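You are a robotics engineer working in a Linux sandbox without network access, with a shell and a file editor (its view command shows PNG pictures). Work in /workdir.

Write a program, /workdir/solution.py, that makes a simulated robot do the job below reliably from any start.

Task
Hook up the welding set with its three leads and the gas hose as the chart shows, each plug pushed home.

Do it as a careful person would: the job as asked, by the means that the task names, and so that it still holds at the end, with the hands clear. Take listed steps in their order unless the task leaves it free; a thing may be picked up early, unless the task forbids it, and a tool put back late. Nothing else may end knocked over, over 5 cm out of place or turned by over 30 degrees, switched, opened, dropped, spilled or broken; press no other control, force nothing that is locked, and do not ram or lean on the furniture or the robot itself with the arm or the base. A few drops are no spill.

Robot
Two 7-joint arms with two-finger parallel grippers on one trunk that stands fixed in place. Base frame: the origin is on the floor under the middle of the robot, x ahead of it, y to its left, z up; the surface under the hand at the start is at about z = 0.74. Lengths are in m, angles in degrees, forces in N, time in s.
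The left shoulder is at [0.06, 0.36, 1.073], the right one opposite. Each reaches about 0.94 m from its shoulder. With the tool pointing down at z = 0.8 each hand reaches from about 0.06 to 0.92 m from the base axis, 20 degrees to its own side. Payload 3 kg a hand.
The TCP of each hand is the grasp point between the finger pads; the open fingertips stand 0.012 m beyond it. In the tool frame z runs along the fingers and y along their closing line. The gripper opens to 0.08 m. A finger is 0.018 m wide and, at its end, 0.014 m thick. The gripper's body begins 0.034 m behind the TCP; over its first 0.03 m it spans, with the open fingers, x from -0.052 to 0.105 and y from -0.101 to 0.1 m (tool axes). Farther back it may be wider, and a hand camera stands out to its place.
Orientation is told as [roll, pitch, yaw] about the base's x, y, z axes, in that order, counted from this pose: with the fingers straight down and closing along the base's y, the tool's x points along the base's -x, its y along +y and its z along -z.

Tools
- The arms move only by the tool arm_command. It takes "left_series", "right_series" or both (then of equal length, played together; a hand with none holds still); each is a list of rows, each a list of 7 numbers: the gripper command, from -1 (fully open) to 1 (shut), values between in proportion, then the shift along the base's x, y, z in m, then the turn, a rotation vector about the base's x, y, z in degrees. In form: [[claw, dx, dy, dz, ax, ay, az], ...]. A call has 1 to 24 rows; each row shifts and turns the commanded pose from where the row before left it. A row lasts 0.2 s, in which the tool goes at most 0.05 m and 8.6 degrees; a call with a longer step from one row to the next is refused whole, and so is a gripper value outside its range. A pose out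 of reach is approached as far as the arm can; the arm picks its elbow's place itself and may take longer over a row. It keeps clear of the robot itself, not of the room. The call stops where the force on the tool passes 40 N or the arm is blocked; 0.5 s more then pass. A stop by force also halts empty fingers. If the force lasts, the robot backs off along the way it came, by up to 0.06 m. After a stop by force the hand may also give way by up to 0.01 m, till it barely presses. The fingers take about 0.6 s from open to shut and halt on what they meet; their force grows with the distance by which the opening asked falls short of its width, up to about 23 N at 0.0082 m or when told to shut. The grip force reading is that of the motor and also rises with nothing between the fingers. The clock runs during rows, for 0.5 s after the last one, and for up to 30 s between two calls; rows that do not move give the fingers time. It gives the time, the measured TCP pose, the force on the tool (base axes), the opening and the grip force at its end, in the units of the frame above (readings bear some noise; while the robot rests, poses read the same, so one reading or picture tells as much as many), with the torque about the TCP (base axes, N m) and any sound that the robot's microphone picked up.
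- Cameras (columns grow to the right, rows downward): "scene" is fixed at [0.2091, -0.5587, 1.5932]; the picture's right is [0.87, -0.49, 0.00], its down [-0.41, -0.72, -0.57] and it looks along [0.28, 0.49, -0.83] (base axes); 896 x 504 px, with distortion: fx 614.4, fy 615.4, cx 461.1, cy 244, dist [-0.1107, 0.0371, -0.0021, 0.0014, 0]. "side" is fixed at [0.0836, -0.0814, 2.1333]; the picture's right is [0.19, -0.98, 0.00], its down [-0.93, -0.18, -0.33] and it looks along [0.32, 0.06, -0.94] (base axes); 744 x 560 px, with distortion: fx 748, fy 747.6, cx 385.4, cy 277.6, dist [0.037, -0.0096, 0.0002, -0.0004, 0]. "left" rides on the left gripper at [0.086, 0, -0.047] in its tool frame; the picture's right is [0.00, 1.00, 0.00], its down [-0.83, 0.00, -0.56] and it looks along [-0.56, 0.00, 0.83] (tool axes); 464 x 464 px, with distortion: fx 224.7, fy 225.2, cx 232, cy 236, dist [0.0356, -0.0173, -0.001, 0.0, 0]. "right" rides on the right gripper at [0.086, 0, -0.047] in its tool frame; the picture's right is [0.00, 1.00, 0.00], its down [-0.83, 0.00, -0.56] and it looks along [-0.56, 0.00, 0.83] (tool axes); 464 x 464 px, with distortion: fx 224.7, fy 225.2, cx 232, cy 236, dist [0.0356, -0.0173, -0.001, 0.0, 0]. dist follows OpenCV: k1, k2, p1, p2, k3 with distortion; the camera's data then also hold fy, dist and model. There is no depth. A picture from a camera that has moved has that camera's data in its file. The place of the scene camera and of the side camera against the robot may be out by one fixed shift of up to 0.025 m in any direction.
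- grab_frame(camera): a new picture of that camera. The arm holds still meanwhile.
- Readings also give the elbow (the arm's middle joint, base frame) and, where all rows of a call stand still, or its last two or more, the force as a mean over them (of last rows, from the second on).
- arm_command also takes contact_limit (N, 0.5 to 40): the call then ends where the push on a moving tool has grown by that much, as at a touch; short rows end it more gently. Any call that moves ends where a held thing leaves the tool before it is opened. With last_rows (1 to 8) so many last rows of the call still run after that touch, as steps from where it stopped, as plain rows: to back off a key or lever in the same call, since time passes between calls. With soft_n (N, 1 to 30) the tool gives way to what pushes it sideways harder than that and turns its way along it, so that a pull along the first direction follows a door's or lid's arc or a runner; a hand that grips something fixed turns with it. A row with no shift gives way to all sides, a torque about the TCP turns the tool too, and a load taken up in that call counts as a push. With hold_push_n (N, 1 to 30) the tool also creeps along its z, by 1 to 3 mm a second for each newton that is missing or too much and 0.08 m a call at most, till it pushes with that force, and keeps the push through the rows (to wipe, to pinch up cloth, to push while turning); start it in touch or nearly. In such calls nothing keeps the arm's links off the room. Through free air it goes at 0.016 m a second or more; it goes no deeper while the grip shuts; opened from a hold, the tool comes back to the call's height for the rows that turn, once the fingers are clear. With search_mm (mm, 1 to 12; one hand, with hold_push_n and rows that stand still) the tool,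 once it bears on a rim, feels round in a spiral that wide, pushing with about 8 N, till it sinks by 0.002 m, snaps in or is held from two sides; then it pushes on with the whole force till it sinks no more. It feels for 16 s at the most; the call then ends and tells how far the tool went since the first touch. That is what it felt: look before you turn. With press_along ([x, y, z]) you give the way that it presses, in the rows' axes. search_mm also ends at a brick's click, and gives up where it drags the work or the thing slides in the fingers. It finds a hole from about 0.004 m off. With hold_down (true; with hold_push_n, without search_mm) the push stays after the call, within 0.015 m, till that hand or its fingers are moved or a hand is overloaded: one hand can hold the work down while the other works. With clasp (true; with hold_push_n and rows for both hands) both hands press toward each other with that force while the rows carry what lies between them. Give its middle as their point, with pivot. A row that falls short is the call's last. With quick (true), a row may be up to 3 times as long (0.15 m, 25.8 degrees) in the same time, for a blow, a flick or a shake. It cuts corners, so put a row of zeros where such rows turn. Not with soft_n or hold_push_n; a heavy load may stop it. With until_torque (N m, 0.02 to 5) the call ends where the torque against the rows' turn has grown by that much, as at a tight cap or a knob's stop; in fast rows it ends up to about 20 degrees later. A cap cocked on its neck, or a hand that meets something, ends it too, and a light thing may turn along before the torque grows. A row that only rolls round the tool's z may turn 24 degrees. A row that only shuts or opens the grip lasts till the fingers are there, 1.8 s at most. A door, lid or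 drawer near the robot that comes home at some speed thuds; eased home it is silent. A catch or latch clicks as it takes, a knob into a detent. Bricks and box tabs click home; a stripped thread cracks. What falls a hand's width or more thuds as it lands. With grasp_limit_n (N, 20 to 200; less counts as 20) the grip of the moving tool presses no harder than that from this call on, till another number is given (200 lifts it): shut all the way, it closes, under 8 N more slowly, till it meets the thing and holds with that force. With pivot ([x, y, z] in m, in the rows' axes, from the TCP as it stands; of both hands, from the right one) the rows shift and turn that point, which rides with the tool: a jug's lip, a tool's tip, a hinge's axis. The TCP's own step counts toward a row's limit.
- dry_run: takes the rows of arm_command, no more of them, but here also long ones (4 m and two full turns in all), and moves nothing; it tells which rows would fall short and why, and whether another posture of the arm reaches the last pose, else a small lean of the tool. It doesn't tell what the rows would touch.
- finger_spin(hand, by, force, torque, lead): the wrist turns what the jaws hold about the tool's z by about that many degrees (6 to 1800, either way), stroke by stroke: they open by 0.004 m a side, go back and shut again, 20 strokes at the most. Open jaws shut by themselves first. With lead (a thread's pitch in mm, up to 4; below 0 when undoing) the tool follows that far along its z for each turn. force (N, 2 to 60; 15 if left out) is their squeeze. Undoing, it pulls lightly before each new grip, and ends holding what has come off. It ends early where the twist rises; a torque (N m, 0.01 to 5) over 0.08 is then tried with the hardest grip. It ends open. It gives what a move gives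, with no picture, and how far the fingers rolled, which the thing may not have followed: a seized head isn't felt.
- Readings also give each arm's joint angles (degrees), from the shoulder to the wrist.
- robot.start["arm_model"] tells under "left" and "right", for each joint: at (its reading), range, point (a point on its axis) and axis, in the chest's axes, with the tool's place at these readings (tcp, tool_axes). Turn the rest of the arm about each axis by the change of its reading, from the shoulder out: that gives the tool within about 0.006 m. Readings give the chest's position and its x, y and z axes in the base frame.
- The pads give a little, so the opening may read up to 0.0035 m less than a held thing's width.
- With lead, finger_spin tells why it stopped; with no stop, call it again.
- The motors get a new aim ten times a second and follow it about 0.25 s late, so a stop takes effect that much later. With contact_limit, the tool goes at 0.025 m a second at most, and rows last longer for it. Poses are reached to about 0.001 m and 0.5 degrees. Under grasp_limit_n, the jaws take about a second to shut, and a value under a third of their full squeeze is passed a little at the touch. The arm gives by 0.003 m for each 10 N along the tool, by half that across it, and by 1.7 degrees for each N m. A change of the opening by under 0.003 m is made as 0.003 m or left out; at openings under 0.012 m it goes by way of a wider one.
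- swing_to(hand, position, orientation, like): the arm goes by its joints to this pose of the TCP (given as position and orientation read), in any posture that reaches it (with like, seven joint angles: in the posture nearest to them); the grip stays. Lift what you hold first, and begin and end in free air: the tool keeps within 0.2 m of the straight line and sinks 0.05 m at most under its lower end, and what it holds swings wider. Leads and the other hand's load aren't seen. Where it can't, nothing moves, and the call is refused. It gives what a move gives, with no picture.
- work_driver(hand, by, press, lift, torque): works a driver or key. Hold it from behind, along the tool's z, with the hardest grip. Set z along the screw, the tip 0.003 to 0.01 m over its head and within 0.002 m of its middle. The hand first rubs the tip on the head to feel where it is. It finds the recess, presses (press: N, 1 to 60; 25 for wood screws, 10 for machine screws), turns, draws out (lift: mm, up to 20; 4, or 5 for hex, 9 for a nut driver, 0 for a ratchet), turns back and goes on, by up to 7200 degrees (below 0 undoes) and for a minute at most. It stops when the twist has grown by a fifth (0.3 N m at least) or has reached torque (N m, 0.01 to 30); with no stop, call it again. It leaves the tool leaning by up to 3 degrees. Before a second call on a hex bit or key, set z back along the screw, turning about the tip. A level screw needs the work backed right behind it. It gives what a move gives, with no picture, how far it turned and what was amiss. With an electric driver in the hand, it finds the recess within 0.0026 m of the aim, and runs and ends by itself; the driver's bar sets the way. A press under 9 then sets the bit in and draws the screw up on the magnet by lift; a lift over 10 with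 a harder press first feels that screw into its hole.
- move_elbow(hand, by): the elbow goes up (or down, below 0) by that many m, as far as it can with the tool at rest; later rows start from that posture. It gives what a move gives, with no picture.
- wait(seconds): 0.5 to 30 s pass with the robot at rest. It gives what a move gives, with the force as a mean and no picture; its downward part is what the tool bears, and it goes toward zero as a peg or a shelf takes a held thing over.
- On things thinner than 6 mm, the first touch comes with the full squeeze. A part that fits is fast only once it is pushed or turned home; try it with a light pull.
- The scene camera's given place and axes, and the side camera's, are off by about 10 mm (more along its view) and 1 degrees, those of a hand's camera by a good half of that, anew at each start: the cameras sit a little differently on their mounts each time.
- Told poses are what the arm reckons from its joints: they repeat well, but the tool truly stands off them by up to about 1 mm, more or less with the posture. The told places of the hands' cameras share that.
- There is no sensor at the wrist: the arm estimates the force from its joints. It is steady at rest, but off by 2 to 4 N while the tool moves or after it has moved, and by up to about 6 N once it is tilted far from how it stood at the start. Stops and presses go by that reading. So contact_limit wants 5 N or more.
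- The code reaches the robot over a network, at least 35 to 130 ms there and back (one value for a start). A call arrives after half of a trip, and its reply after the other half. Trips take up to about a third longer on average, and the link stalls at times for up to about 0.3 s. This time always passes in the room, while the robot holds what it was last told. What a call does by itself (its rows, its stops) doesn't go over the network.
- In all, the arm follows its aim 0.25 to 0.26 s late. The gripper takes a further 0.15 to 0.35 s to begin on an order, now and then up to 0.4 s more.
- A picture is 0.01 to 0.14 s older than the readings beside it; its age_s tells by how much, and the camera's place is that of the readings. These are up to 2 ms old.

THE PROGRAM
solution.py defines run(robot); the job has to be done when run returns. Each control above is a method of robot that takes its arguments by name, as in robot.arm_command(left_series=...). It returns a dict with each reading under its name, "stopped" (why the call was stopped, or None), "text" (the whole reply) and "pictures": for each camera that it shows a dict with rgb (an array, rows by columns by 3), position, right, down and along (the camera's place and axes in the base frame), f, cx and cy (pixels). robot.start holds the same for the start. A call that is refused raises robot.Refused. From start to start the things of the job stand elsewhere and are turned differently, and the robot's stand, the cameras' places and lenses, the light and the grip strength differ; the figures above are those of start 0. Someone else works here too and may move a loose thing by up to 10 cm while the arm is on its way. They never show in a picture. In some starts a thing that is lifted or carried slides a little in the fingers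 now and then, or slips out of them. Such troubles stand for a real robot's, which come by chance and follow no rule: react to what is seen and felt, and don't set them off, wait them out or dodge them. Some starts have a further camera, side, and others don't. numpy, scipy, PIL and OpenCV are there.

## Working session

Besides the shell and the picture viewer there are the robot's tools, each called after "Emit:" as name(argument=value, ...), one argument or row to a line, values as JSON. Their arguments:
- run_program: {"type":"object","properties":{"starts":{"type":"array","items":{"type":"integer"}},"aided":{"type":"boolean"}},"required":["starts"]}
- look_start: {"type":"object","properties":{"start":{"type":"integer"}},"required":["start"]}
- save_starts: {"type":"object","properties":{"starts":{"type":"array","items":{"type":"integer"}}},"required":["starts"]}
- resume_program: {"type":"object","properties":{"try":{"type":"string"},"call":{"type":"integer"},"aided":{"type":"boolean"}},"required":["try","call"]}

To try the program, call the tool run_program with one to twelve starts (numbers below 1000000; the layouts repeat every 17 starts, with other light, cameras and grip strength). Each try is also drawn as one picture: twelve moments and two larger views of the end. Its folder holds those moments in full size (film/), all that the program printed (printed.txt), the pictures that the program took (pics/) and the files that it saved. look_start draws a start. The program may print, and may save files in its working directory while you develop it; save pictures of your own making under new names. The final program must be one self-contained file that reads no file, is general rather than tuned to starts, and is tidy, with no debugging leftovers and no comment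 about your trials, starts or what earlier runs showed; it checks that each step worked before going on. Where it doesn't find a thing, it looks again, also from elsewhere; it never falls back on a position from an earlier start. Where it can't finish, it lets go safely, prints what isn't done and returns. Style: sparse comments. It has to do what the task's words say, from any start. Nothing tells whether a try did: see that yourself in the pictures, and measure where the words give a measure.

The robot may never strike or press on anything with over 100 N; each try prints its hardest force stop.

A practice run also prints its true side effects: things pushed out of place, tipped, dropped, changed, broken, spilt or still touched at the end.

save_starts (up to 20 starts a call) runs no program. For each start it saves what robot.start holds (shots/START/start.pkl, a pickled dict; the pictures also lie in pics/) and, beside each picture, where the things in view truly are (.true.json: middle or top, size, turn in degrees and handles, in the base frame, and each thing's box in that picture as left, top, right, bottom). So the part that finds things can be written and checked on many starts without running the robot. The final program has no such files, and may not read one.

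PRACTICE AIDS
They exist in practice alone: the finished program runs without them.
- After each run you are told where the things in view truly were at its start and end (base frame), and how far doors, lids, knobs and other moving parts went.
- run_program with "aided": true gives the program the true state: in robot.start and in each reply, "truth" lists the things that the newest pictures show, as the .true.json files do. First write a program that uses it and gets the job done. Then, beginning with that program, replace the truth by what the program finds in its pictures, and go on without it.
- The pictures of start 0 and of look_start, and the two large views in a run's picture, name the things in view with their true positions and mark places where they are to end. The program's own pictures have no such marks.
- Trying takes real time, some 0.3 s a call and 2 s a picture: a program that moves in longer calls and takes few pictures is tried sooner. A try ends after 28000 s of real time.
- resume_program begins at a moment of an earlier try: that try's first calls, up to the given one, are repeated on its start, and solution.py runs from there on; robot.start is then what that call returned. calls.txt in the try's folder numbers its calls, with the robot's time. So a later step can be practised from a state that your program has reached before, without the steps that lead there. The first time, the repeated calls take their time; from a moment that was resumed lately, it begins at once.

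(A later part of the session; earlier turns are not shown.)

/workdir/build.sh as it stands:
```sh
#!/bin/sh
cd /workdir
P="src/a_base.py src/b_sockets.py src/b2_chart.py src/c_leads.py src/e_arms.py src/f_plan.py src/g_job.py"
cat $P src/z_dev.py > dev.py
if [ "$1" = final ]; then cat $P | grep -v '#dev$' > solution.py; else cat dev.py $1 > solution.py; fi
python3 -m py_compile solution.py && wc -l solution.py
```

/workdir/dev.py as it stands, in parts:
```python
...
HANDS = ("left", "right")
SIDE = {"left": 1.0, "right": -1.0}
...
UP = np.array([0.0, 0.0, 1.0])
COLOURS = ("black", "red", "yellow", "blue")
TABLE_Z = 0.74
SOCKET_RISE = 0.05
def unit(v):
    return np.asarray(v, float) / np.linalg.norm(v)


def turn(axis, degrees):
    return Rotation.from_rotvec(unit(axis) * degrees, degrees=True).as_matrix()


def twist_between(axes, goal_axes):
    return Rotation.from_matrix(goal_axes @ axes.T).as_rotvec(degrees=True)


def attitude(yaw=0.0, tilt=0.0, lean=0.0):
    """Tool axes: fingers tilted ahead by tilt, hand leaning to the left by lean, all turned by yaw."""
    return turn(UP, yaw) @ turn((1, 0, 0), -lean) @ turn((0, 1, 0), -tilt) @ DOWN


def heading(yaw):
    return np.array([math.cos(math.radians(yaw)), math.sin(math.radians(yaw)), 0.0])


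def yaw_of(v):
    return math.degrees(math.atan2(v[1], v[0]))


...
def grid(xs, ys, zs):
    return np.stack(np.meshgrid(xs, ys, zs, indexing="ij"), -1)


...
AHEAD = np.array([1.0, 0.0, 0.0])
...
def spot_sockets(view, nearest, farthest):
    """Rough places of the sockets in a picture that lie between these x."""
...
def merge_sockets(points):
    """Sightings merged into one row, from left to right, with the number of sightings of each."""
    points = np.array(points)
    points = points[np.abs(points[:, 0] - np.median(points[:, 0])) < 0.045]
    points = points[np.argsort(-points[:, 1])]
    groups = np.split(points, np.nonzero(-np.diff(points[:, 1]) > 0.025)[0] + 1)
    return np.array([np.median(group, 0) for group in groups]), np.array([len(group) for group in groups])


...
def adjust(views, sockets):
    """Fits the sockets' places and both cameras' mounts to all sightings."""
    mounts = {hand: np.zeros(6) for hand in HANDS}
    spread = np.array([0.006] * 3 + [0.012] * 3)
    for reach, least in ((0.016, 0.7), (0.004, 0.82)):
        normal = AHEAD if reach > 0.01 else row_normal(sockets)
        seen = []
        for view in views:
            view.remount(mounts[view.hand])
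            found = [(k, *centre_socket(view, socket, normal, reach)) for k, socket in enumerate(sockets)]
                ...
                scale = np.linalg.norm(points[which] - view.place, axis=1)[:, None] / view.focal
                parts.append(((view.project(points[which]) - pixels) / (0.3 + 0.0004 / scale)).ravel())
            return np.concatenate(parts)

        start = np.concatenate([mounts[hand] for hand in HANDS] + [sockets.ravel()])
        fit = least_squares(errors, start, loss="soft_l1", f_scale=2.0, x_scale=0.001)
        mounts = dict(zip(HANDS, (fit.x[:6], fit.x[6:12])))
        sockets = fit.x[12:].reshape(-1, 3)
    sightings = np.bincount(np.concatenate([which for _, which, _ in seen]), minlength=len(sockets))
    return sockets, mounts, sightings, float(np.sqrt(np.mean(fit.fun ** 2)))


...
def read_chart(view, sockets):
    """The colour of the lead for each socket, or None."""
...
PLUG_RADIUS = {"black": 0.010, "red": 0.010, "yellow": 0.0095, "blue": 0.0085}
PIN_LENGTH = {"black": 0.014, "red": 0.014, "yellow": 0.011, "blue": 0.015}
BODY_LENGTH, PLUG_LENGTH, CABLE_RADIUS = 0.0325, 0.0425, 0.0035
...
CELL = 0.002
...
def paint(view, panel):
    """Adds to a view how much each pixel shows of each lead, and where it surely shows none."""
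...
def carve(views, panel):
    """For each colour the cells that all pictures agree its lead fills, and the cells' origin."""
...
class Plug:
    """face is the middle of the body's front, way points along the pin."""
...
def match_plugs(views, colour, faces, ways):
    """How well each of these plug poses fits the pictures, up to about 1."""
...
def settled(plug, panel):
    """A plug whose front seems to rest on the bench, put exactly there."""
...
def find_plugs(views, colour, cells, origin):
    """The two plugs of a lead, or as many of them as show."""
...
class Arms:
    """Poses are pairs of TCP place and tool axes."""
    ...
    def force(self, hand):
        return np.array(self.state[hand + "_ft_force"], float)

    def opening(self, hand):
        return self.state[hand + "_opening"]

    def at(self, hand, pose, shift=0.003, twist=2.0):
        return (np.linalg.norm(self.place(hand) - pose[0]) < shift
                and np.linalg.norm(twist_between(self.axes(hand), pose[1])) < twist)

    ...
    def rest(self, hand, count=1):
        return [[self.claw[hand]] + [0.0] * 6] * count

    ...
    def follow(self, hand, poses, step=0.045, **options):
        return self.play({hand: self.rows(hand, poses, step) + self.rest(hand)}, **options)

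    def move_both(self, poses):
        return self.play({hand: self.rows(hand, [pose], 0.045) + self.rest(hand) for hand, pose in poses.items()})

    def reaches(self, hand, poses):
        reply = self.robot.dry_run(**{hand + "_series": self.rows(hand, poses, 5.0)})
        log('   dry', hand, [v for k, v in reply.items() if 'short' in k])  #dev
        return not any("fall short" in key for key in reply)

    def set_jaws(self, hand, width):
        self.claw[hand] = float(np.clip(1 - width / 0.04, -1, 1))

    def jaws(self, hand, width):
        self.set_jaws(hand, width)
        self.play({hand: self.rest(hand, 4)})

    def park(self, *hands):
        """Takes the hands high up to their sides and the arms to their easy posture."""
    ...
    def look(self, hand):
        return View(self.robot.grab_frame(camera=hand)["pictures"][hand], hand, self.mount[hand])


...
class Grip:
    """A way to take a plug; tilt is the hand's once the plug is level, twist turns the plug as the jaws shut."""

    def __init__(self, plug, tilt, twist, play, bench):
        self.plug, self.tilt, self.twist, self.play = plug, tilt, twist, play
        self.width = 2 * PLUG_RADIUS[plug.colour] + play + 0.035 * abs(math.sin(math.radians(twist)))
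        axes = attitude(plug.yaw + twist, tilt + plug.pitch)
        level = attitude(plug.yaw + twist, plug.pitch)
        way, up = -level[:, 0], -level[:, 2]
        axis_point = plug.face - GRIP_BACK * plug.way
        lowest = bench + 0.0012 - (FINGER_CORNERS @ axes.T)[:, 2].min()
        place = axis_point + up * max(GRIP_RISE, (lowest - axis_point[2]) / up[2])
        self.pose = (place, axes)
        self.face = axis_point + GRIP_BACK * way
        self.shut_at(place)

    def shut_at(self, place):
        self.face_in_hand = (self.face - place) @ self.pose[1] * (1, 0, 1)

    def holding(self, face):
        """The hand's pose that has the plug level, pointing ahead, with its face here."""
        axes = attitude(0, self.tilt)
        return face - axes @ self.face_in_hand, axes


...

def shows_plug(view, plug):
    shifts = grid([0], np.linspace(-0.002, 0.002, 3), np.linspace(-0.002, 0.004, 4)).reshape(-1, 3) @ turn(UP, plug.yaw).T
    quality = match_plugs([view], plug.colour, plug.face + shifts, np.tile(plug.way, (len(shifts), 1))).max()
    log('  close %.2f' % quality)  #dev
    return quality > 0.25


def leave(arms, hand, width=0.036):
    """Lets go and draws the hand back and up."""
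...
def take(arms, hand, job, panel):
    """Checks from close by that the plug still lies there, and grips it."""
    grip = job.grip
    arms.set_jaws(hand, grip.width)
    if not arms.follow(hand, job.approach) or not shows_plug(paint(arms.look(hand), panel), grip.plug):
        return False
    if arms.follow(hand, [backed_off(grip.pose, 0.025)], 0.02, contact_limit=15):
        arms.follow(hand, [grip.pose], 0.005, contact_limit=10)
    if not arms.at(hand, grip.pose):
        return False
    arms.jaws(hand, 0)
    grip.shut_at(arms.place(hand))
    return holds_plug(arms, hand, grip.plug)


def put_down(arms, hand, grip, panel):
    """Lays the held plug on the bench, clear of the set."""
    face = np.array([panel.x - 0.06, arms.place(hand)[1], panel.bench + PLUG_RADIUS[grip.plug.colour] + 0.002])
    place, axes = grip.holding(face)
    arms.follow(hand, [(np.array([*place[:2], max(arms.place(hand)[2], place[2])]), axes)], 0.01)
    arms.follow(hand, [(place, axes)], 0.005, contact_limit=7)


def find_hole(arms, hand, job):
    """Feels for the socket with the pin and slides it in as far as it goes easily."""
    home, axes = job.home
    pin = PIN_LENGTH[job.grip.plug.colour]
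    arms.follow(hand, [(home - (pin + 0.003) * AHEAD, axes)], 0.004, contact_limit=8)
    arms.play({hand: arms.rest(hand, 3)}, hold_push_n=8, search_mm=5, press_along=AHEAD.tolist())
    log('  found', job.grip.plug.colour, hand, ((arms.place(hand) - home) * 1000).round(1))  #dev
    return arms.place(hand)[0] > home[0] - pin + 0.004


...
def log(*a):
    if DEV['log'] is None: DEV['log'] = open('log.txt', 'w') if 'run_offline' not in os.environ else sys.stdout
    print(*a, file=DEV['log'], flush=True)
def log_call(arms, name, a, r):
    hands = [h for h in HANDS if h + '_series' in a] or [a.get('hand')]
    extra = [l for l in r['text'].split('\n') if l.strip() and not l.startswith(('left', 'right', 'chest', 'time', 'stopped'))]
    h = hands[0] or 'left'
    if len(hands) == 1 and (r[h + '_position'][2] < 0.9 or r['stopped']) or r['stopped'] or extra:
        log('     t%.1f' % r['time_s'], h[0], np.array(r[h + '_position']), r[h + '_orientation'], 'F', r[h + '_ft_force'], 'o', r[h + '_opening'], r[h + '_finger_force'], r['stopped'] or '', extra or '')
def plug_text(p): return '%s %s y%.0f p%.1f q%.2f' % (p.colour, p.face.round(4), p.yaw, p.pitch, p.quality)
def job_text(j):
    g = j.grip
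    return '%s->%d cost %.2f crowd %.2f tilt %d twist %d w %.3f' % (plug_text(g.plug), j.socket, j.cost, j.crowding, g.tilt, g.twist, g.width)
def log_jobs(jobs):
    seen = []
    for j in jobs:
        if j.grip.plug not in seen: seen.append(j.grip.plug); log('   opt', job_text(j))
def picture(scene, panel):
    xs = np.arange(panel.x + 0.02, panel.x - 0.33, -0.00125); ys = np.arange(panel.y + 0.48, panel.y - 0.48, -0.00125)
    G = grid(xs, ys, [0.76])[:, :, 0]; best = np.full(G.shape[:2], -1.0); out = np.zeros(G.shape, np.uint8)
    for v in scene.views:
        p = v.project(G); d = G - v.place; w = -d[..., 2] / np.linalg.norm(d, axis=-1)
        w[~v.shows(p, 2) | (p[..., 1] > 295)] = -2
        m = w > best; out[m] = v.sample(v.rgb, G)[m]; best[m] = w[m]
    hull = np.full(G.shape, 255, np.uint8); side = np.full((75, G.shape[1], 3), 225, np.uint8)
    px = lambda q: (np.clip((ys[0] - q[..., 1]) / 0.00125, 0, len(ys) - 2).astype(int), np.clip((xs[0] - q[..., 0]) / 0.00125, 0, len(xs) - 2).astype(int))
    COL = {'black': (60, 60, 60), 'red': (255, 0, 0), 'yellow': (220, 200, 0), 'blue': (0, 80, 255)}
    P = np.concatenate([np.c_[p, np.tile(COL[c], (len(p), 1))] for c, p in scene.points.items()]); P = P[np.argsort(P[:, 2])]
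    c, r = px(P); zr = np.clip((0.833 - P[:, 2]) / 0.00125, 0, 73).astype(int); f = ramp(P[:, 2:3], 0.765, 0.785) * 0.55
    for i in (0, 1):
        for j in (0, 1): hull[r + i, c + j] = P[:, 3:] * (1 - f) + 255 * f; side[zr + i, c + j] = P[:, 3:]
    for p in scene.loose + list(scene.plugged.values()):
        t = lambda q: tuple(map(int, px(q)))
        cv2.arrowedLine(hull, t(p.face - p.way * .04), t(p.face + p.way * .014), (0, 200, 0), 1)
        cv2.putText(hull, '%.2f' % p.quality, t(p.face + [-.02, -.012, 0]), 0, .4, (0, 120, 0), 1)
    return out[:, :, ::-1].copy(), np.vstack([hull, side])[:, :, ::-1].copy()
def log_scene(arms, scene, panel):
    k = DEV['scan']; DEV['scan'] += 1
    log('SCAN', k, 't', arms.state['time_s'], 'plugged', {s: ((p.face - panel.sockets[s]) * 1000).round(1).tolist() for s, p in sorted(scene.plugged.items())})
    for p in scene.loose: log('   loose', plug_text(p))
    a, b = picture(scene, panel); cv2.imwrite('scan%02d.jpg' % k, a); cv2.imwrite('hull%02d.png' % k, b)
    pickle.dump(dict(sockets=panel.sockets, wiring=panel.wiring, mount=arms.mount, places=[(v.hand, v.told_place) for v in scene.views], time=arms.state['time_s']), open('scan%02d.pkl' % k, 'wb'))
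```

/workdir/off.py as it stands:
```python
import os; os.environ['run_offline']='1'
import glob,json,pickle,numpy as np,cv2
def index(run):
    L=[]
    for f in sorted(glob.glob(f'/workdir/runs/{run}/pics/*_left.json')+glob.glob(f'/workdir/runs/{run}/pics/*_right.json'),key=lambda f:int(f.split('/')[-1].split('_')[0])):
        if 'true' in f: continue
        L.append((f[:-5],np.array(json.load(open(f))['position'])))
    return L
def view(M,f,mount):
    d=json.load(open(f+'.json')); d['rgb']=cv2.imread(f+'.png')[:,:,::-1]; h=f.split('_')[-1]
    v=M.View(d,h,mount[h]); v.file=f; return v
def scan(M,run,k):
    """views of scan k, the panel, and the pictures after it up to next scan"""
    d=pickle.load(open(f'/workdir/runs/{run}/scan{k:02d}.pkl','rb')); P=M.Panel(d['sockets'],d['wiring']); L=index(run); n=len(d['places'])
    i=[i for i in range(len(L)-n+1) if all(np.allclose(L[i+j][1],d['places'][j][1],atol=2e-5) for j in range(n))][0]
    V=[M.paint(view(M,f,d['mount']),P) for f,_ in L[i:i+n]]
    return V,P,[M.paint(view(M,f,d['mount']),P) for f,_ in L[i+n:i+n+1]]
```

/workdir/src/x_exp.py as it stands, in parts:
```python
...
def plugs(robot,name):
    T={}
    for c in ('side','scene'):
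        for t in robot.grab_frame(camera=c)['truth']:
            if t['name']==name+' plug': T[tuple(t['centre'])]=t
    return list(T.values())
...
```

```bash
cd /workdir; mkdir -p old; cp -r src old/src_v1; cat > src/f_plan.py <<'E'


# The set, the scene and the hand's room in it

KNOB_TOPS = {1: 0.067, 3: 0.067, 4: 0.058, 6: 0.058}
CAMERA_CORNER, FINGER_CORNERS = np.array([0.095, 0, -0.046]), np.array([[0.009, 0, 0.0126], [-0.009, 0, 0.0126]])
HAND_SHAPE = np.concatenate([part.reshape(-1, 3) for part in (
    grid([-0.052], np.linspace(-0.0155, 0.0155, 3), [-0.0445, -0.06, -0.079]),
    grid([-0.04], np.linspace(-0.0155, 0.0155, 3), [-0.0445]),
    grid([-0.02, 0.02], np.linspace(-0.101, 0.101, 15), [-0.037]),
    grid([-0.03], np.linspace(-0.101, 0.101, 15), [-0.055, -0.075, -0.1]),
    grid([-0.009], [-0.035, 0.035], [-0.02, 0.012]))])


class Panel:
    """The welding set's front: its sockets, their leads and the blocks that the hands keep out of."""

    def __init__(self, sockets, wiring):
        self.sockets, self.wiring = sockets, wiring
        self.spans = {colour: [k for k, other in enumerate(wiring) if other == colour] for colour in COLOURS}
        self.x, self.y, self.z = sockets.mean(0)
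        self.bench = self.z - SOCKET_RISE
        blocks = [self.block(1, 6, 0.04, 0, -0.05, 0.14), self.block(0, 7, 0.05, 0, -0.05, 0.05)]
        blocks += [self.block(k, k, 0.014, 0.012, top - 0.026, top) for k, top in KNOB_TOPS.items()]
        blocks += [self.block(7, 7, 0.02, -0.015, 0, 0.12), self.block(7, 7, 0.2, 0.4, -0.05, 0.01) - (0, 0.355, 0)]
        self.blocks = np.array(blocks)

    def block(self, first, last, beside, proud, bottom, top):
        return np.array([[self.x - proud, self.sockets[last, 1] - beside, self.z + bottom],
                         [self.x + 0.3, self.sockets[first, 1] + beside, self.z + top]])

    def room(self, pose):
        """How far the hand stays off the set, and its camera off the bench."""
        place, axes = pose
        points = (place + HAND_SHAPE @ axes.T)[:, None]
        gap = np.maximum(self.blocks[:, 0] - points, points - self.blocks[:, 1]).max(-1).min()
        return min(gap, (place + axes @ CAMERA_CORNER)[2] - self.bench - 0.008)

    def lowest(self, axes):
        """The TCP's height with the fingertips just over the bench."""
        return self.bench + 0.0012 - (FINGER_CORNERS @ axes.T)[:, 2].min()

    def encloses(self, colour, socket):
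        return self.spans[colour][0] < socket < self.spans[colour][1]

    def in_loop(self, colour, point, margin=0.0):
        """Whether a point lies within the loop that this lead makes once it is plugged in."""
        left, right = self.sockets[self.spans[colour], 1]
        half = (left - right) / 2
        aside, out = abs(point[1] - right - half) / (half + margin), abs(self.x - point[0]) / (0.22 - half / 2 + margin)
        return aside ** 2.6 + out ** 2.6 < 1


class Scene:
    """What a scan showed: the leads as points, the sockets with a plug in them and the loose plugs."""

    def __init__(self, views, panel):
        self.views = views  #dev
        cells, origin = carve(views, panel)
        self.points = {colour: origin + np.argwhere(cells[colour]) * CELL for colour in COLOURS}
        self.plugged, self.loose = {}, []
        for colour in COLOURS:
            for plug in find_plugs(views, colour, cells[colour], origin):
                offs = plug.face - panel.sockets
                socket = int(np.linalg.norm(offs, axis=1).argmin())
                if np.linalg.norm(offs[socket, 1:]) < 0.009 and offs[socket, 0] > -PIN_LENGTH[colour] and plug.way[0] > 0.9:
                    self.plugged[socket] = plug
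                else:
                    self.loose.append(settled(plug, panel))

    def others(self, colour):
        return np.concatenate([points for other, points in self.points.items() if other != colour])

    def around(self, plug):
        """Points of everything near a plug but the plug itself and the cable right behind it."""
        own = self.points[plug.colour]
        along = (own - plug.face) @ plug.way
        aside = np.linalg.norm((own - plug.face - along[:, None] * plug.way) * (1, 1, 0.6), axis=1)
        return near(np.concatenate([self.others(plug.colour), own[(aside > 0.017) | (along > 0.025)]]), plug.middle, 0.17)

    def cable(self, plug):
        """Points along the cable behind a plug, each with the cable's direction towards the plug."""
        spot, way, trail = plug.face - PLUG_LENGTH * plug.way, plug.way, []
        for _ in range(16):
            ahead = near(self.points[plug.colour], spot - 0.01 * way, 0.008)
            if len(ahead) < 8:
                break
            spot, way = ahead.mean(0), unit(way + unit(spot - ahead.mean(0)))
            trail.append((spot, way))
        return trail


def near(points, middle, radius):
    return points[np.linalg.norm(points - middle, axis=1) < radius]


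def backed_off(pose, distance):
    return pose[0] - distance * pose[1][:, 2], pose[1]


def between(pose, goal, share):
    spin = Rotation.from_rotvec(twist_between(pose[1], goal[1]) * share, degrees=True).as_matrix()
    return pose[0] + (goal[0] - pose[0]) * share, spin @ pose[1]


def approach(pose):
    hover = backed_off(pose, 0.065)
    return [(hover[0] + (-0.02, 0, 0.1), pose[1]), hover]


def crowding(points, pose, width):
    """How much lead lies in the way of the fingers, and a little of how much lies under the hand."""
    x, y, z = ((points - pose[0]) @ pose[1]).T
    fingers = (np.abs(x) < 0.013) & (np.abs(y) < width / 2 + 0.016) & (z < 0.016)
    body = (np.abs(x) < 0.028) & (np.abs(y) < 0.1) & (z < -0.037)
    camera = (x > 0.028) & (x < 0.105) & (np.abs(y) < 0.022) & (z < -0.046)
    return fingers.sum() / 60 + (body.sum() + camera.sum()) / 1500


def crowding_along(points, pose, goal, width):
    steps = int(np.linalg.norm(goal[0] - pose[0]) / 0.02) + 1
    return max(crowding(points, between(pose, goal, step / steps), width) for step in range(1, steps + 1))
E
cat > src/f2_jobs.py <<'E'


# Jobs: each has a socket that it serves, a cost, a path for the hand and a way to perform it

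GRIP_BACK, GRIP_RISE, STANDOFF = 0.035, 0.007, 0.007
CABLE_GAP = 0.009


def leave(arms, hand, width):
    """Lets go and draws the hand back and up, trying other ways out where something holds it."""
    arms.jaws(hand, width)
    for shift in ((0, 0, 0), (0, 0.03, 0), (0, -0.06, 0), (0.02, 0.03, 0)):
        place, axes = backed_off((arms.place(hand), arms.axes(hand)), 0.06)
        if arms.follow(hand, [(place + shift, axes), (place + shift + (0, 0, 0.03), axes)], 0.02, contact_limit=15):
            break
        arms.jaws(hand, 0.05)
    arms.follow(hand, [(arms.place(hand) + (-0.01, 0, 0.07), arms.axes(hand))], 0.03)


def descend(arms, hand, pose):
    """Brings the fingers from the hover down to a pose; tells whether they got there."""
    if arms.follow(hand, [backed_off(pose, 0.025)], 0.02, contact_limit=15):
        arms.follow(hand, [pose], 0.005, contact_limit=12)
    return arms.at(hand, pose)


def push(arms, hand, panel, farthest, hardest):
    """Pushes ahead ever harder, within these limits; tells whether a plug snapped home."""
    snaps, stroke = arms.snaps, 0.0025 * AHEAD
    for _ in range(14):
        place, axes = arms.place(hand), arms.axes(hand)
        if arms.snaps > snaps or place[0] > farthest or -arms.force(hand)[0] > hardest or panel.room((place + stroke, axes)) < 0:
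            break
        if not arms.follow(hand, [(place + stroke, axes)], 0.001):
            break
    return arms.snaps > snaps


class Seating:
    """Pushes a plug that sticks in its socket home from behind, with the fingers round the cable."""

    def __init__(self, socket, tilt, panel):
        self.socket, self.tilt, self.panel = socket, tilt, panel
        self.width = 2 * PLUG_RADIUS[panel.wiring[socket]] + 0.008
        self.behind = (panel.sockets[socket] + (-0.068, 0, 0.005), attitude(0, tilt))
        self.last = (panel.sockets[socket] + (-0.044, 0, 0.005), self.behind[1])

    def path(self):
        return approach(self.behind) + [self.behind, self.last]

    def press(self, arms, hand):
        arms.jaws(hand, CABLE_GAP)
        arms.follow(hand, [between(self.behind, self.last, 0.3)], 0.003, contact_limit=8)
        return push(arms, hand, self.panel, self.last[0][0], 35)

    def perform(self, arms, hand):
        arms.set_jaws(hand, self.width)
        home = arms.follow(hand, approach(self.behind)) and descend(arms, hand, self.behind) and self.press(arms, hand)
        leave(arms, hand, self.width + 0.006)
        return home


class Grip:
    """A way to take a plug; tilt is the hand's once the plug is level, twist turns the plug as the jaws shut."""

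    def __init__(self, plug, tilt, twist, play, panel):
        self.plug, self.tilt, self.twist = plug, tilt, twist
        self.width = 2 * PLUG_RADIUS[plug.colour] + play + 0.035 * abs(math.sin(math.radians(twist)))
        axes, level = attitude(plug.yaw + twist, tilt + plug.pitch), attitude(plug.yaw + twist, plug.pitch)
        way, up = -level[:, 0], -level[:, 2]
        axis_point = plug.face - GRIP_BACK * plug.way
        self.pose = (axis_point + up * max(GRIP_RISE, (panel.lowest(axes) - axis_point[2]) / up[2]), axes)
        self.face = axis_point + GRIP_BACK * way
        self.shut_at(self.pose[0])

    def shut_at(self, place):
        self.face_in_hand = (self.face - place) @ self.pose[1] * (1, 0, 1)

    def holding(self, face):
        """The hand's pose that has the plug level, pointing ahead, with its face here."""
        axes = attitude(0, self.tilt)
        return face - axes @ self.face_in_hand, axes


class Insertion:
    """Takes a loose plug, carries it to its socket, feels for the hole and pushes it home."""

    def __init__(self, grip, socket, panel):
        self.grip, self.socket, self.tilt, self.panel = grip, socket, grip.tilt, panel
        self.pin = PIN_LENGTH[grip.plug.colour]
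        self.seating = Seating(socket, grip.tilt, panel)
        self.rise = 0.003

    def pose_at(self, distance):
        return self.grip.holding(self.panel.sockets[self.socket] - distance * AHEAD)

    def carry(self):
        (place, axes), ready = self.grip.pose, self.pose_at(self.pin + STANDOFF)
        height, x = max(ready[0][2] + self.rise, place[2] + 0.02), ready[0][0] - 0.012
        return [(np.array([min(place[0], x), place[1], place[2] + 0.015]), axes),
                (np.array([min(place[0], x), place[1], height]), axes),
                (np.array([x, ready[0][1], height]), ready[1]), ready]

    def clear_of(self, points):
        """Carries the plug over the leads that stand in its way."""
        if crowding_along(points, *self.carry()[1:3], 0.025) > 0.8:
            self.rise = 0.034

    def path(self):
        return approach(self.grip.pose) + [self.grip.pose] + self.carry() + [self.pose_at(0), self.seating.behind]

    def holds(self, arms, hand):
        return abs(arms.opening(hand) - 2 * PLUG_RADIUS[self.grip.plug.colour] + 0.0005) < 0.003

    def take(self, arms, hand):
        """Checks from close by that the plug still lies there, and grips it."""
        grip = self.grip
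        arms.set_jaws(hand, grip.width)
        if not (arms.follow(hand, approach(grip.pose)) and shows_plug(paint(arms.look(hand), self.panel), grip.plug)
                and descend(arms, hand, grip.pose)):
            return False
        arms.jaws(hand, 0)
        grip.shut_at(arms.place(hand))
        return self.holds(arms, hand)

    def find_hole(self, arms, hand):
        """Feels for the socket with the pin and slides it in as far as it goes easily."""
        arms.follow(hand, [self.pose_at(self.pin + 0.003)], 0.004, contact_limit=8)
        arms.play({hand: arms.rest(hand, 3)}, hold_push_n=8, search_mm=5, press_along=AHEAD.tolist())
        log('  found', self.grip.plug.colour, hand, ((arms.place(hand) - self.pose_at(0)[0]) * 1000).round(1))  #dev
        return self.holds(arms, hand) and arms.place(hand)[0] > self.pose_at(self.pin - 0.004)[0][0]

    def push_home(self, arms, hand):
        if push(arms, hand, self.panel, self.pose_at(0)[0][0] + 0.001, 20):
            return True
        log('  from behind')  #dev
        arms.jaws(hand, self.seating.width)
        arms.follow(hand, [self.seating.behind], 0.005, contact_limit=12)
        return arms.at(hand, self.seating.behind, 0.006, 4.0) and self.seating.press(arms, hand)

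    def put_down(self, arms, hand):
        """Lays the held plug on the bench, clear of the set."""
        place, axes = arms.place(hand), arms.axes(hand)
        x = min(place[0], self.pose_at(0.06)[0][0])
        arms.follow(hand, [(np.array([x, *place[1:]]), axes)], 0.01, contact_limit=15)
        arms.follow(hand, [(np.array([*arms.place(hand)[:2], self.panel.lowest(axes) + 0.003]), axes)], 0.005, contact_limit=7)

    def perform(self, arms, hand):
        home, snaps = False, arms.snaps
        if self.take(arms, hand):
            carry = self.carry()
            arms.follow(hand, carry, 0.02, contact_limit=15)
            if self.holds(arms, hand) and arms.at(hand, carry[-1], 0.005, 3.0) and self.find_hole(arms, hand):
                home = arms.snaps > snaps or self.push_home(arms, hand)
            elif self.holds(arms, hand):
                self.put_down(arms, hand)
        leave(arms, hand, max(arms.opening(hand), self.seating.width + 0.006))
        return home


class Tug:
    """Draws a plug by its cable along the bench to where it can be taken."""
    width = 0.022

    def __init__(self, plug, socket, pose, tilt, shift, spin):
        self.socket, self.pose, self.tilt = socket, pose, tilt
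        self.source = plug  #dev
        spun = turn(UP, spin)
        self.goal = (pose[0] + shift + 0.003 * UP, spun @ pose[1])
        self.moved = Plug(plug.colour, pose[0] + shift + spun @ (plug.face - pose[0]), spun @ plug.way)

    def path(self):
        return approach(self.pose) + [self.pose, self.goal, backed_off(self.goal, 0.06)]

    def perform(self, arms, hand):
        arms.set_jaws(hand, self.width)
        if arms.follow(hand, approach(self.pose)) and descend(arms, hand, self.pose):
            arms.jaws(hand, 0)
            if arms.opening(hand) > CABLE_RADIUS:
                arms.follow(hand, [(self.pose[0] + 0.003 * UP, self.pose[1]), self.goal], 0.01, contact_limit=10)
        leave(arms, hand, max(arms.opening(hand), self.width))
        return False


# Planning

class Planner:
    """Lists what can be done next in a scene; tried counts the earlier jobs that left a socket undone."""

    def __init__(self, scene, panel, filled, tried):
        self.scene, self.panel, self.filled, self.tried = scene, panel, filled, tried
        self.done = [colour for colour, span in panel.spans.items() if filled.issuperset(span)]
        self.targets = [(plug, socket) for plug in scene.loose for socket in self.socket_for(plug)]

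    def socket_for(self, plug):
        sockets = [k for k in self.panel.spans[plug.colour] if k not in self.filled]
        if len(sockets) < 2:
            return sockets
        mates = [other.middle[1] for other in self.scene.loose if other.colour == plug.colour and other is not plug]
        return sockets[:1] if plug.middle[1] > (mates[0] if mates else self.scene.points[plug.colour][:, 1].mean()) else sockets[1:]

    def fenced(self, plug, socket):
        """Whether a plug lies inside a plugged lead's loop while its socket is outside."""
        return any(self.panel.in_loop(colour, plug.middle) and not self.panel.encloses(colour, socket) for colour in self.done)

    def order_cost(self, plug, socket):
        """A begun lead is finished first; a lead goes before those it encloses and after those it would cover."""
        panel, (left, right) = self.panel, self.panel.spans[plug.colour]
        cost = 2.5 * any(panel.encloses(colour, socket) for colour in COLOURS if colour not in self.done)
        if left in self.filled or right in self.filled:
            return cost - 0.6
        for other, its_socket in self.targets:
            if other.colour != plug.colour and not panel.encloses(plug.colour, its_socket):
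                cost += 0.5 * panel.in_loop(plug.colour, other.face - GRIP_BACK * other.way, 0.035)
        outward = (panel.sockets[socket, 1] - plug.face[1]) * (1 if socket == left else -1)
        return cost - 2.0 * np.clip(outward, -0.15, 0.15) - 0.1 * (right - left)

    def insertions(self, plug, socket):
        points, jobs = self.scene.around(plug), []
        for tilt, twist in itertools.product((28, 23, 18, 12), (0, -10, 10, -20, 20)):
            options = []
            for play in (0.02, 0.008):
                job = Insertion(Grip(plug, tilt, twist, play, self.panel), socket, self.panel)
                if self.panel.room(job.grip.pose) > 0.002 and self.panel.room(job.pose_at(0)) > 0.001:
                    job.cost = crowding(points, job.grip.pose, job.grip.width) + 2.0 * self.fenced(plug, socket)
                    job.cost += 0.03 * (28 - tilt) + 0.002 * twist ** 2 + 15 * (0.02 - play)
                    job.cost += 0.4 * self.tried[Insertion, socket]
                    options.append(job)
            jobs += sorted(options, key=lambda job: job.cost)[:1]
        for job in jobs:
            job.clear_of(self.scene.others(plug.colour))
        return jobs

    def place_cost(self, plug, socket, points):
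        """How badly a plug would lie for being taken and plugged in."""
        grip = Grip(plug, 25, 0, 0.035, self.panel)
        off = plug.face - self.panel.sockets[socket] + 0.06 * AHEAD
        return (min(crowding(points, grip.pose, grip.width) / 2, 3.0) + 2.0 * self.fenced(plug, socket)
                + 3.0 * (self.panel.room(grip.pose) < 0.01) + 4.0 * np.linalg.norm(off[:2]) + (plug.yaw / 70) ** 2)

    def tugs(self, plug, socket):
        panel, jobs = self.panel, []
        others, own = near(self.scene.others(plug.colour), plug.middle, 0.3), self.scene.points[plug.colour]
        raised = others[others[:, 2] > panel.bench + 0.02]
        shifts = [length * heading(way) for length in (0.03, 0.055, 0.085) for way in range(0, 360, 30)]
        spins = {0.0, round(float(np.clip(-plug.yaw, -30, 30)), -1)}
        for (lever, (spot, way)), tilt in itertools.product(list(enumerate(self.scene.cable(plug)))[1::2], (0, 20)):
            axes = attitude((yaw_of(way) + 90) % 180 - 90, tilt)
            place = spot - 0.006 * axes[:, 2]
            pose = (np.array([*place[:2], max(place[2], panel.lowest(axes))]), axes)
            apart = np.linalg.norm(np.cross(own - spot, way), axis=1) > 0.015
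            cost = crowding(np.concatenate([others, own[apart]]), pose, Tug.width) + 0.02 * lever
            if cost > 1.5 or panel.room(pose) < 0.003 or spot[0] < panel.x - 0.28:
                continue
            options = [Tug(plug, socket, pose, tilt, shift, spin) for shift in shifts for spin in spins]
            options = [job for job in options if panel.room(job.goal) > 0.003]
            for job in options:
                job.cost = (0.9 + cost + crowding_along(raised, pose, job.goal, 0.012)
                            + self.place_cost(job.moved, socket, others) + 0.5 * self.tried[Tug, socket])
            jobs += sorted(options, key=lambda job: job.cost)[:2]
        return jobs

    def seatings(self, socket):
        jobs = [Seating(socket, tilt, self.panel) for tilt in (28, 23, 18)]
        for job in jobs:
            job.cost = -1.0 + 0.03 * (28 - job.tilt) + self.tried[Seating, socket]
        return jobs

    def jobs(self, unseated):
        jobs = [job for socket in unseated for job in self.seatings(socket)]
        for plug, socket in self.targets:
            options = self.insertions(plug, socket)
            if min((job.cost for job in options), default=math.inf) > 1.2:
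                options += self.tugs(plug, socket)
            for job in options:
                job.cost += self.order_cost(plug, socket)
            jobs += options
        return jobs
E
python3 - <<'E'
import re
p='/workdir/src/c_leads.py'; s=open(p).read()
s+='''

def shows_plug(view, plug):
    shifts = grid([0], np.linspace(-0.002, 0.002, 3), np.linspace(-0.002, 0.004, 4)).reshape(-1, 3) @ turn(UP, plug.yaw).T
    quality = match_plugs([view], plug.colour, plug.face + shifts, np.tile(plug.way, (len(shifts), 1))).max()
    log('  close %.2f' % quality)  #dev
    return quality > 0.25
'''
open(p,'w').write(s)
p='/workdir/src/b_sockets.py'; s=open(p).read()
s=s.replace('''    """Sightings merged into one row, from left to right, with the number of sightings of each."""''','''    """Sightings merged into one row, from left to right."""''')
s=s.replace('''    return np.array([np.median(group, 0) for group in groups]), np.array([len(group) for group in groups])''','''    return np.array([np.median(group, 0) for group in groups])''')
s=s.replace('''    """Fits the sockets' places and both cameras' mounts to all sightings."""''','''    """Fits the sockets' places and both cameras' mounts to all sightings; keeps the sockets that were seen often."""''')
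s=s.replace('''    sightings = np.bincount(np.concatenate([which for _, which, _ in seen]), minlength=len(sockets))
    return sockets, mounts, sightings, float(np.sqrt(np.mean(fit.fun ** 2)))''','''    sightings = Counter(k for _, which, _ in seen for k in which)
    log('sockets', sockets, sightings, np.sqrt(np.mean(fit.fun ** 2)), mounts)  #dev
    return sockets[[sightings[k] >= 4 for k in range(len(sockets))]], mounts''')
open(p,'w').write(s)
E
cat > src/g_job.py <<'E'


# Looking

SURVEY_POSES = [(-0.15, 0.10, 0.11, -30, 5, 0), (-0.14, 0.0, 0.08, 0, 22, 0), (-0.16, -0.10, 0.11, 30, 5, 0),
                (-0.15, -0.06, 0.11, 0, 10, -30), (-0.15, 0.06, 0.11, 0, 10, 30), (-0.10, 0.0, 0.18, 0, -15, 0)]
SCAN_POSES = [(0.02, 0.19, -25), (-0.13, 0.10, -10), (0.0, 0.0, -25), (-0.13, -0.10, -10), (0.02, -0.19, -25)]
SCAN_SHIFTS = [(0, 0), (-0.03, 0.045), (-0.06, -0.045)]


def find_row(arms):
    """Rough places of the sockets, seen from well above the bench, or None."""
    spots = []
    for x, y, z in ((0.42, 0.17, 1.02), (0.5, 0.27, 1.02), (0.38, 0.1, 0.98)):
        for hand in HANDS:
            arms.follow(hand, [(np.array([x, y * SIDE[hand], z]), attitude(tilt=5))])
            spots += spot_sockets(arms.look(hand), 0.45, 0.85)
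            arms.park(hand)
        if len(spots) >= 6 and len(merge_sockets(spots)) >= 6:
            return merge_sockets(spots)
    return None


def survey(arms, row):
    """Measures all the sockets from close by and corrects the hand cameras' mounts by them."""
    views = []
    for inward in (0.16, 0.1, 0.22):
        x, z = np.median(row[:, 0]), TABLE_Z + SOCKET_RISE
        for hand, y in zip(HANDS, (row[0, 1] - inward, row[-1, 1] + inward)):
            side = SIDE[hand]
            for dx, dy, dz, yaw, tilt, lean in SURVEY_POSES:
                arms.follow(hand, [(np.array([x + dx, y + side * dy, z + dz]), attitude(side * yaw, tilt, side * lean))])
                views.append(arms.look(hand))
            arms.park(hand)
        for _ in range(2):
            row = merge_sockets(list(row) + [spot for view in views for spot in spot_sockets(view, x - 0.03, x + 0.03)])
            sockets, arms.mount = adjust(views, row)
            if len(sockets) == 2 * len(COLOURS):
                return sockets
    return None


def read_wiring(arms, sockets):
    middle = sockets.mean(0)
    hands = HANDS if middle[1] > 0 else HANDS[::-1]
    for (dx, dy, dz), hand in itertools.product(((-0.04, 0, 0.29), (-0.09, 0.05, 0.26), (0, -0.05, 0.32)), hands):
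        arms.follow(hand, [(middle + (dx, dy, dz), attitude(tilt=45))])
        wiring = read_chart(arms.look(hand), sockets)
        arms.park(hand)
        if wiring:
            return wiring
    return None


def find_panel(arms):
    row = find_row(arms)
    sockets = None if row is None else survey(arms, row)
    wiring = None if sockets is None else read_wiring(arms, sockets)
    return Panel(sockets, wiring) if wiring else None


def scan(arms, panel, shift):
    views = []
    for dx, dy, tilt in SCAN_POSES:
        middle = np.array([panel.x + dx + shift[0], panel.y + dy + shift[1], panel.z + 0.17])
        arms.move_both({hand: (middle + (0, 0.23 * SIDE[hand], 0), attitude(tilt=tilt)) for hand in HANDS})
        views += [paint(arms.look(hand), panel) for hand in HANDS]
    arms.park(*HANDS)
    return Scene(views, panel)


# The whole job

def choose(arms, jobs, panel, tried):
    """The cheapest job that a hand can reach with something to spare, and that hand."""
    options = []
    for job, hand in itertools.product(jobs, HANDS):
        across = -SIDE[hand] * (job.path()[0][0][1] + panel.sockets[job.socket, 1])
        options.append((job.cost + 0.2 * across + 0.5 * tried[job.socket, hand, job.tilt], hand, job))
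    options.sort(key=lambda option: option[0])
    for spare in (1.0, 0.0):
        for _, hand, job in options[:80]:
            path = job.path()
            harder = [(place - 0.008 * spare * AHEAD, axes @ turn((0, 1, 0), -2.0 * spare)) for place, axes in path]
            if arms.reaches(hand, harder) and arms.reaches(hand, path):
                return hand, job
    return None, None


def hook_up(arms, panel):
    """Plugs in what it can; returns the sockets whose plugs are home."""
    seated, tried, misses = set(), Counter(), 0
    for _ in range(36):
        scene = scan(arms, panel, SCAN_SHIFTS[misses % len(SCAN_SHIFTS)])
        log_scene(arms, scene, panel)  #dev
        for colour, span in panel.spans.items():
            if len(seated.intersection(span)) + sum(plug.colour == colour for plug in scene.loose) > 2:
                seated -= set(span) - set(scene.plugged)
        if len(seated) == len(panel.sockets):
            break
        unseated = [socket for socket in set(scene.plugged) - seated if tried[Seating, socket] < 3]
        planner = Planner(scene, panel, seated | set(scene.plugged), tried)
        jobs = planner.jobs(unseated)
        log_jobs(jobs)  #dev
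        hand, job = choose(arms, jobs, panel, tried)
        if job is None:
            tried.update([(Insertion, socket) for _, socket in planner.targets] * 2)
            misses += 1
            if misses > 4:
                break
            continue
        log('JOB', hand, job_text(job))  #dev
        if job.perform(arms, hand):
            seated.add(job.socket)
        else:
            tried.update([(type(job), job.socket), (job.socket, hand, job.tilt)])
        log('RESULT', job.socket, job.socket in seated)  #dev
        arms.park(hand)
    return seated


def run(robot):
    arms = Arms(robot)
    arms.park(*HANDS)
    panel = find_panel(arms)
    if panel is None:
        print("Not done: the sockets or the chart could not be made out, so nothing is plugged in.")
        return
    seated = hook_up(arms, panel)
    undone = [f"socket {k + 1} ({colour})" for k, colour in enumerate(panel.wiring) if k not in seated]
    print("Not done, from the left: " + ", ".join(undone) if undone else "All plugs are home.")
    log('END', sorted(seated))  #dev
E
python3 - <<'E'
p='/workdir/src/z_dev.py'; s=open(p).read()
a=s.index('def job_text'); b=s.index('def picture')
s=s[:a]+'''def job_text(j):
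    if isinstance(j, Seating): return 'SEAT %d tilt %d cost %.2f' % (j.socket, j.tilt, j.cost)
    if isinstance(j, Tug): return 'TUG %s->%d cost %.2f tilt %d at %s by %s to %s' % (plug_text(j.source), j.socket, j.cost, j.tilt, j.pose[0].round(3), (j.goal[0] - j.pose[0]).round(3), plug_text(j.moved))
    g = j.grip
    return '%s->%d cost %.2f tilt %d twist %d w %.3f rise %.3f' % (plug_text(g.plug), j.socket, j.cost, g.tilt, g.twist, g.width, j.rise)
def log_jobs(jobs):
    seen = []
    for j in sorted(jobs, key=lambda j: j.cost):
        if (type(j), j.socket) not in seen: seen.append((type(j), j.socket)); log('   opt', job_text(j))
'''+s[b:]
s=s.replace("""not l.startswith(('left', 'right', 'chest', 'time', 'stopped'))]""","""(not l.startswith(('left', 'right', 'chest', 'time', 'stop')) or 'short' in l)]""")
s=s.replace("r['stopped'] or '', extra or '')","(r['stopped'] or '')[:95], extra or '')")
open(p,'w').write(s)
p='/workdir/build.sh'; s=open(p).read()
s=s.replace('src/f_plan.py','src/f_plan.py src/f2_jobs.py'); open(p,'w').write(s)
E
./build.sh; cat > t_plan.py <<'E'
import off, dev as M, numpy as np, sys, time
run,k=sys.argv[1],int(sys.argv[2]); V,P,_=off.scan(M,run,k); t=time.time()
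sc=M.Scene(V,P); t1=time.time()
J=M.Planner(sc,P,set(sc.plugged),M.Counter()).jobs([]); print(len(sc.loose),len(J),t1-t,time.time()-t1); M.log_jobs(J)
E
python3 t_plan.py 017_start11 9; python3 t_plan.py 017_start11 8;  python3 t_plan.py 017_start0 8; python3 t_plan.py 017_start11 11; python3 -c "
import dev as M
a=M.attitude(20,28); print(abs(a@M.turn((0,1,0),-2)-M.attitude(20,30)).max())"
```

```text
1062 solution.py
1 30 2.832662582397461 0.9236471652984619
   opt TUG yellow [ 0.457  -0.1684  0.75  ] y-31 p0.0 q0.79->4 cost 0.65 tilt 0 at [ 0.342 -0.09   0.754] by [-0.015  0.026  0.003] to yellow [ 0.4656 -0.0746  0.75  ] y-1 p0.0 q0.00
   opt yellow [ 0.457  -0.1684  0.75  ] y-31 p0.0 q0.79->4 cost 6.61 tilt 28 twist 0 w 0.039 rise 0.034
2 50 2.8773598670959473 1.360396146774292
   opt yellow [ 0.4855 -0.0654  0.75  ] y-14 p0.0 q0.81->3 cost 0.15 tilt 28 twist 0 w 0.039 rise 0.003
   opt TUG yellow [ 0.4558 -0.1649  0.75  ] y-13 p0.0 q0.86->4 cost 1.23 tilt 0 at [ 0.357 -0.143  0.754] by [0.    0.085 0.003] to yellow [ 0.4581 -0.0623  0.75  ] y-3 p0.0 q0.00
   opt yellow [ 0.4558 -0.1649  0.75  ] y-13 p0.0 q0.86->4 cost 9.68 tilt 28 twist -10 w 0.045 rise 0.034
1 32 2.9875922203063965 0.9965400695800781
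   opt TUG yellow [ 0.4952 -0.1814  0.7495] y-37 p0.0 q0.85->4 cost 0.61 tilt 20 at [ 0.398 -0.105  0.756] by [0.    0.03  0.003] to yellow [ 0.5204 -0.0925  0.7495] y-7 p0.0 q0.00
   opt yellow [ 0.4952 -0.1814  0.7495] y-37 p0.0 q0.85->4 cost 7.68 tilt 23 twist 0 w 0.039 rise 0.034
1 32 2.8498194217681885 1.0168681144714355
   opt TUG yellow [ 0.4703 -0.122   0.75  ] y-21 p0.0 q0.78->4 cost 0.70 tilt 20 at [ 0.355 -0.077  0.757] by [-0.074 -0.043  0.003] to yellow [ 0.4053 -0.1222  0.75  ] y-1 p0.0 q0.00
   opt yellow [ 0.4703 -0.122   0.75  ] y-21 p0.0 q0.78->4 cost 3.51 tilt 28 twist 0 w 0.039 rise 0.034
1.1102230246251565e-16
```

Emit:
run_program(
  starts=[11,10,1,2],
)

```text
start 11: the program ran to its end; ended at 892 s after 630 calls; force stops 0; side effects: none; picture: runs/020_start11/film.png
truly, at the start (base frame, m): black lead middle [0.365, 0.261, 0.746]; black plug middle [0.465, 0.323, 0.75], turned -86.0 degrees; black plug middle [0.485, 0.224, 0.75], turned -84.0 degrees; red lead middle [0.324, 0.116, 0.746]; red plug middle [0.45, 0.127, 0.75], turned -109.0 degrees; red plug middle [0.407, 0.034, 0.75], turned -106.0 degrees; yellow lead middle [0.344, -0.087, 0.745]; yellow plug middle [0.463, -0.061, 0.75], turned -103.0 degrees; yellow plug middle [0.439, -0.162, 0.75], turned -103.0 degrees; blue hose middle [0.292, -0.307, 0.745]; blue plug middle [0.381, -0.222, 0.748], turned -71.0 degrees; blue plug middle [0.415, -0.32, 0.748], turned -71.0 degrees
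truly, at the end (base frame, m): black lead middle [0.401, 0.195, 0.777]; black plug middle [0.511, 0.255, 0.79], turned -91.0 degrees; black plug middle [0.511, 0.133, 0.789], turned -91.0 degrees; red lead middle [0.414, -0.051, 0.78]; red plug middle [0.511, 0.069, 0.79], turned -88.0 degrees; red plug middle [0.51, -0.169, 0.79], turned -92.0 degrees; yellow lead middle [0.401, -0.05, 0.772]; yellow plug middle [0.509, 0.007, 0.789], turned -91.0 degrees; yellow plug middle [0.508, -0.107, 0.79], turned -91.0 degrees; blue hose middle [0.401, -0.294, 0.777]; blue plug middle [0.512, -0.233, 0.79], turned -90.0 degrees; blue plug middle [0.511, -0.355, 0.79], turned -90.0 degrees; long rib middle [0.47, -0.524, 0.769], turned 0.0 degrees; long apron middle [0.47, -0.558, 0.769], turned 0.0 degrees; long rib middle [0.47, -0.592, 0.769], turned 0.0 degrees; long apron middle [0.47, -0.626, 0.769], turned 0.0 degrees
All plugs are home.

start 10: the program ran to its end; ended at 1244 s after 777 calls; force stops 3, the hardest at 42 N; side effects: none; picture: runs/020_start10/film.png
truly, at the start (base frame, m): black lead middle [0.38, 0.404, 0.746]; black plug middle [0.5, 0.43, 0.75], turned -103.0 degrees; black plug middle [0.476, 0.329, 0.75], turned -103.0 degrees; red lead middle [0.391, 0.221, 0.746]; red plug middle [0.512, 0.236, 0.75], turned -108.0 degrees; red plug middle [0.48, 0.137, 0.75], turned -108.0 degrees; yellow lead middle [0.394, 0.056, 0.745]; yellow plug middle [0.515, 0.061, 0.75], turned -114.0 degrees; yellow plug middle [0.474, -0.035, 0.75], turned -113.0 degrees; blue hose middle [0.327, -0.193, 0.745]; blue plug middle [0.42, -0.113, 0.748], turned -74.0 degrees; blue plug middle [0.449, -0.213, 0.748], turned -74.0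 degrees
truly, at the end (base frame, m): black lead middle [0.451, 0.345, 0.778]; black plug middle [0.561, 0.405, 0.79], turned -90.0 degrees; black plug middle [0.561, 0.283, 0.789], turned -91.0 degrees; red lead middle [0.464, 0.099, 0.781]; red plug middle [0.56, 0.219, 0.79], turned -88.0 degrees; red plug middle [0.561, -0.019, 0.79], turned -93.0 degrees; yellow lead middle [0.452, 0.097, 0.775]; yellow plug middle [0.559, 0.157, 0.79], turned -89.0 degrees; yellow plug middle [0.559, 0.042, 0.791], turned -88.0 degrees; blue hose middle [0.451, -0.144, 0.776]; blue plug middle [0.561, -0.083, 0.789], turned -90.0 degrees; blue plug middle [0.561, -0.205, 0.79], turned -90.0 degrees; square tube leg middle [0.345, -0.615, 0.795], turned -90.0 degrees; long apron middle [0.52, -0.476, 0.769], turned 0.0 degrees; long rib middle [0.52, -0.442, 0.769], turned 0.0 degrees; square tube leg middle [0.345, -0.705, 0.795], turned -90.0 degrees
Not done, from the left: socket 1 (black), socket 2 (black)

start 1: the program ran to its end; ended at 1654 s after 1002 calls; force stops 5, the hardest at 43 N; side effects: none; picture: runs/020_start1/film.png
truly, at the start (base frame, m): black lead middle [0.464, 0.271, 0.746]; black plug middle [0.579, 0.313, 0.75], turned -96.0 degrees; black plug middle [0.569, 0.21, 0.75], turned -95.0 degrees; red lead middle [0.517, 0.075, 0.746]; red plug middle [0.634, 0.111, 0.75], turned -98.0 degrees; red plug middle [0.619, 0.008, 0.75], turned -98.0 degrees; yellow lead middle [0.39, 0.011, 0.744]; yellow plug middle [0.496, 0.07, 0.75], turned -86.0 degrees; yellow plug middle [0.503, -0.033, 0.75], turned -86.0 degrees; blue hose middle [0.501, -0.335, 0.745]; blue plug middle [0.584, -0.244, 0.748], turned -67.0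 degrees; blue plug middle [0.624, -0.34, 0.748], turned -67.0 degrees
truly, at the end (base frame, m): black lead middle [0.551, 0.244, 0.778]; black plug middle [0.661, 0.305, 0.79], turned -90.0 degrees; black plug middle [0.661, 0.183, 0.79], turned -91.0 degrees; red lead middle [0.578, 0.005, 0.783]; red plug middle [0.661, 0.12, 0.79], turned -90.0 degrees; red plug middle [0.661, -0.119, 0.789], turned -91.0 degrees; yellow lead middle [0.551, -0.002, 0.79]; yellow plug middle [0.659, 0.058, 0.79], turned -90.0 degrees; yellow plug middle [0.658, -0.057, 0.791], turned -91.0 degrees; blue hose middle [0.551, -0.244, 0.777]; blue plug middle [0.661, -0.183, 0.79], turned -90.0 degrees; blue plug middle [0.661, -0.305, 0.789], turned -90.0 degrees; square tube leg middle [0.445, -0.715, 0.795], turned -90.0 degrees; long apron middle [0.62, -0.508, 0.769], turned 0.0 degrees; long rib middle [0.62, -0.474, 0.769], turned 0.0 degrees; long rib middle [0.62, -0.542, 0.769], turned 0.0 degrees
Not done, from the left: socket 1 (black), socket 2 (black), socket 3 (red), socket 4 (yellow)

start 2: the program ran to its end; ended at 1014 s after 572 calls; force stops 0; side effects: none; picture: runs/020_start2/film.png
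truly, at the start (base frame, m): black lead middle [0.306, 0.087, 0.746]; black plug middle [0.413, 0.147, 0.75], turned -86.0 degrees; black plug middle [0.42, 0.043, 0.75], turned -86.0 degrees; red lead middle [0.421, 0.092, 0.765]; red plug middle [0.532, 0.14, 0.75], turned -93.0 degrees; red plug middle [0.526, 0.036, 0.75], turned -93.0 degrees; yellow lead middle [0.385, -0.081, 0.745]; yellow plug middle [0.506, -0.096, 0.75], turned -123.0 degrees; yellow plug middle [0.45, -0.184, 0.75], turned -123.0 degrees; blue hose middle [0.392, -0.29, 0.745]; blue plug middle [0.508, -0.247, 0.748], turned -94.0 degrees; blue plug middle [0.5, -0.35, 0.748], turned -94.0 degrees
truly, at the end (base frame, m): black lead middle [0.451, 0.194, 0.779]; black plug middle [0.56, 0.255, 0.789], turned -90.0 degrees; black plug middle [0.561, 0.133, 0.79], turned -90.0 degrees; red lead middle [0.464, -0.052, 0.793]; red plug middle [0.56, 0.069, 0.79], turned -87.0 degrees; red plug middle [0.56, -0.169, 0.79], turned -93.0 degrees; yellow lead middle [0.45, -0.049, 0.793]; yellow plug middle [0.559, 0.007, 0.79], turned -90.0 degrees; yellow plug middle [0.559, -0.107, 0.791], turned -90.0 degrees; blue hose middle [0.451, -0.294, 0.779]; blue plug middle [0.561, -0.233, 0.79], turned -90.0 degrees; blue plug middle [0.562, -0.355, 0.79], turned -90.0 degrees; long rib middle [0.52, -0.524, 0.769], turned 0.0 degrees; long apron middle [0.52, -0.558, 0.769], turned 0.0 degrees; long rib middle [0.52, -0.592, 0.769], turned 0.0 degrees; long apron middle [0.52, -0.626, 0.769], turned 0.0 degrees
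All plugs are home.
```

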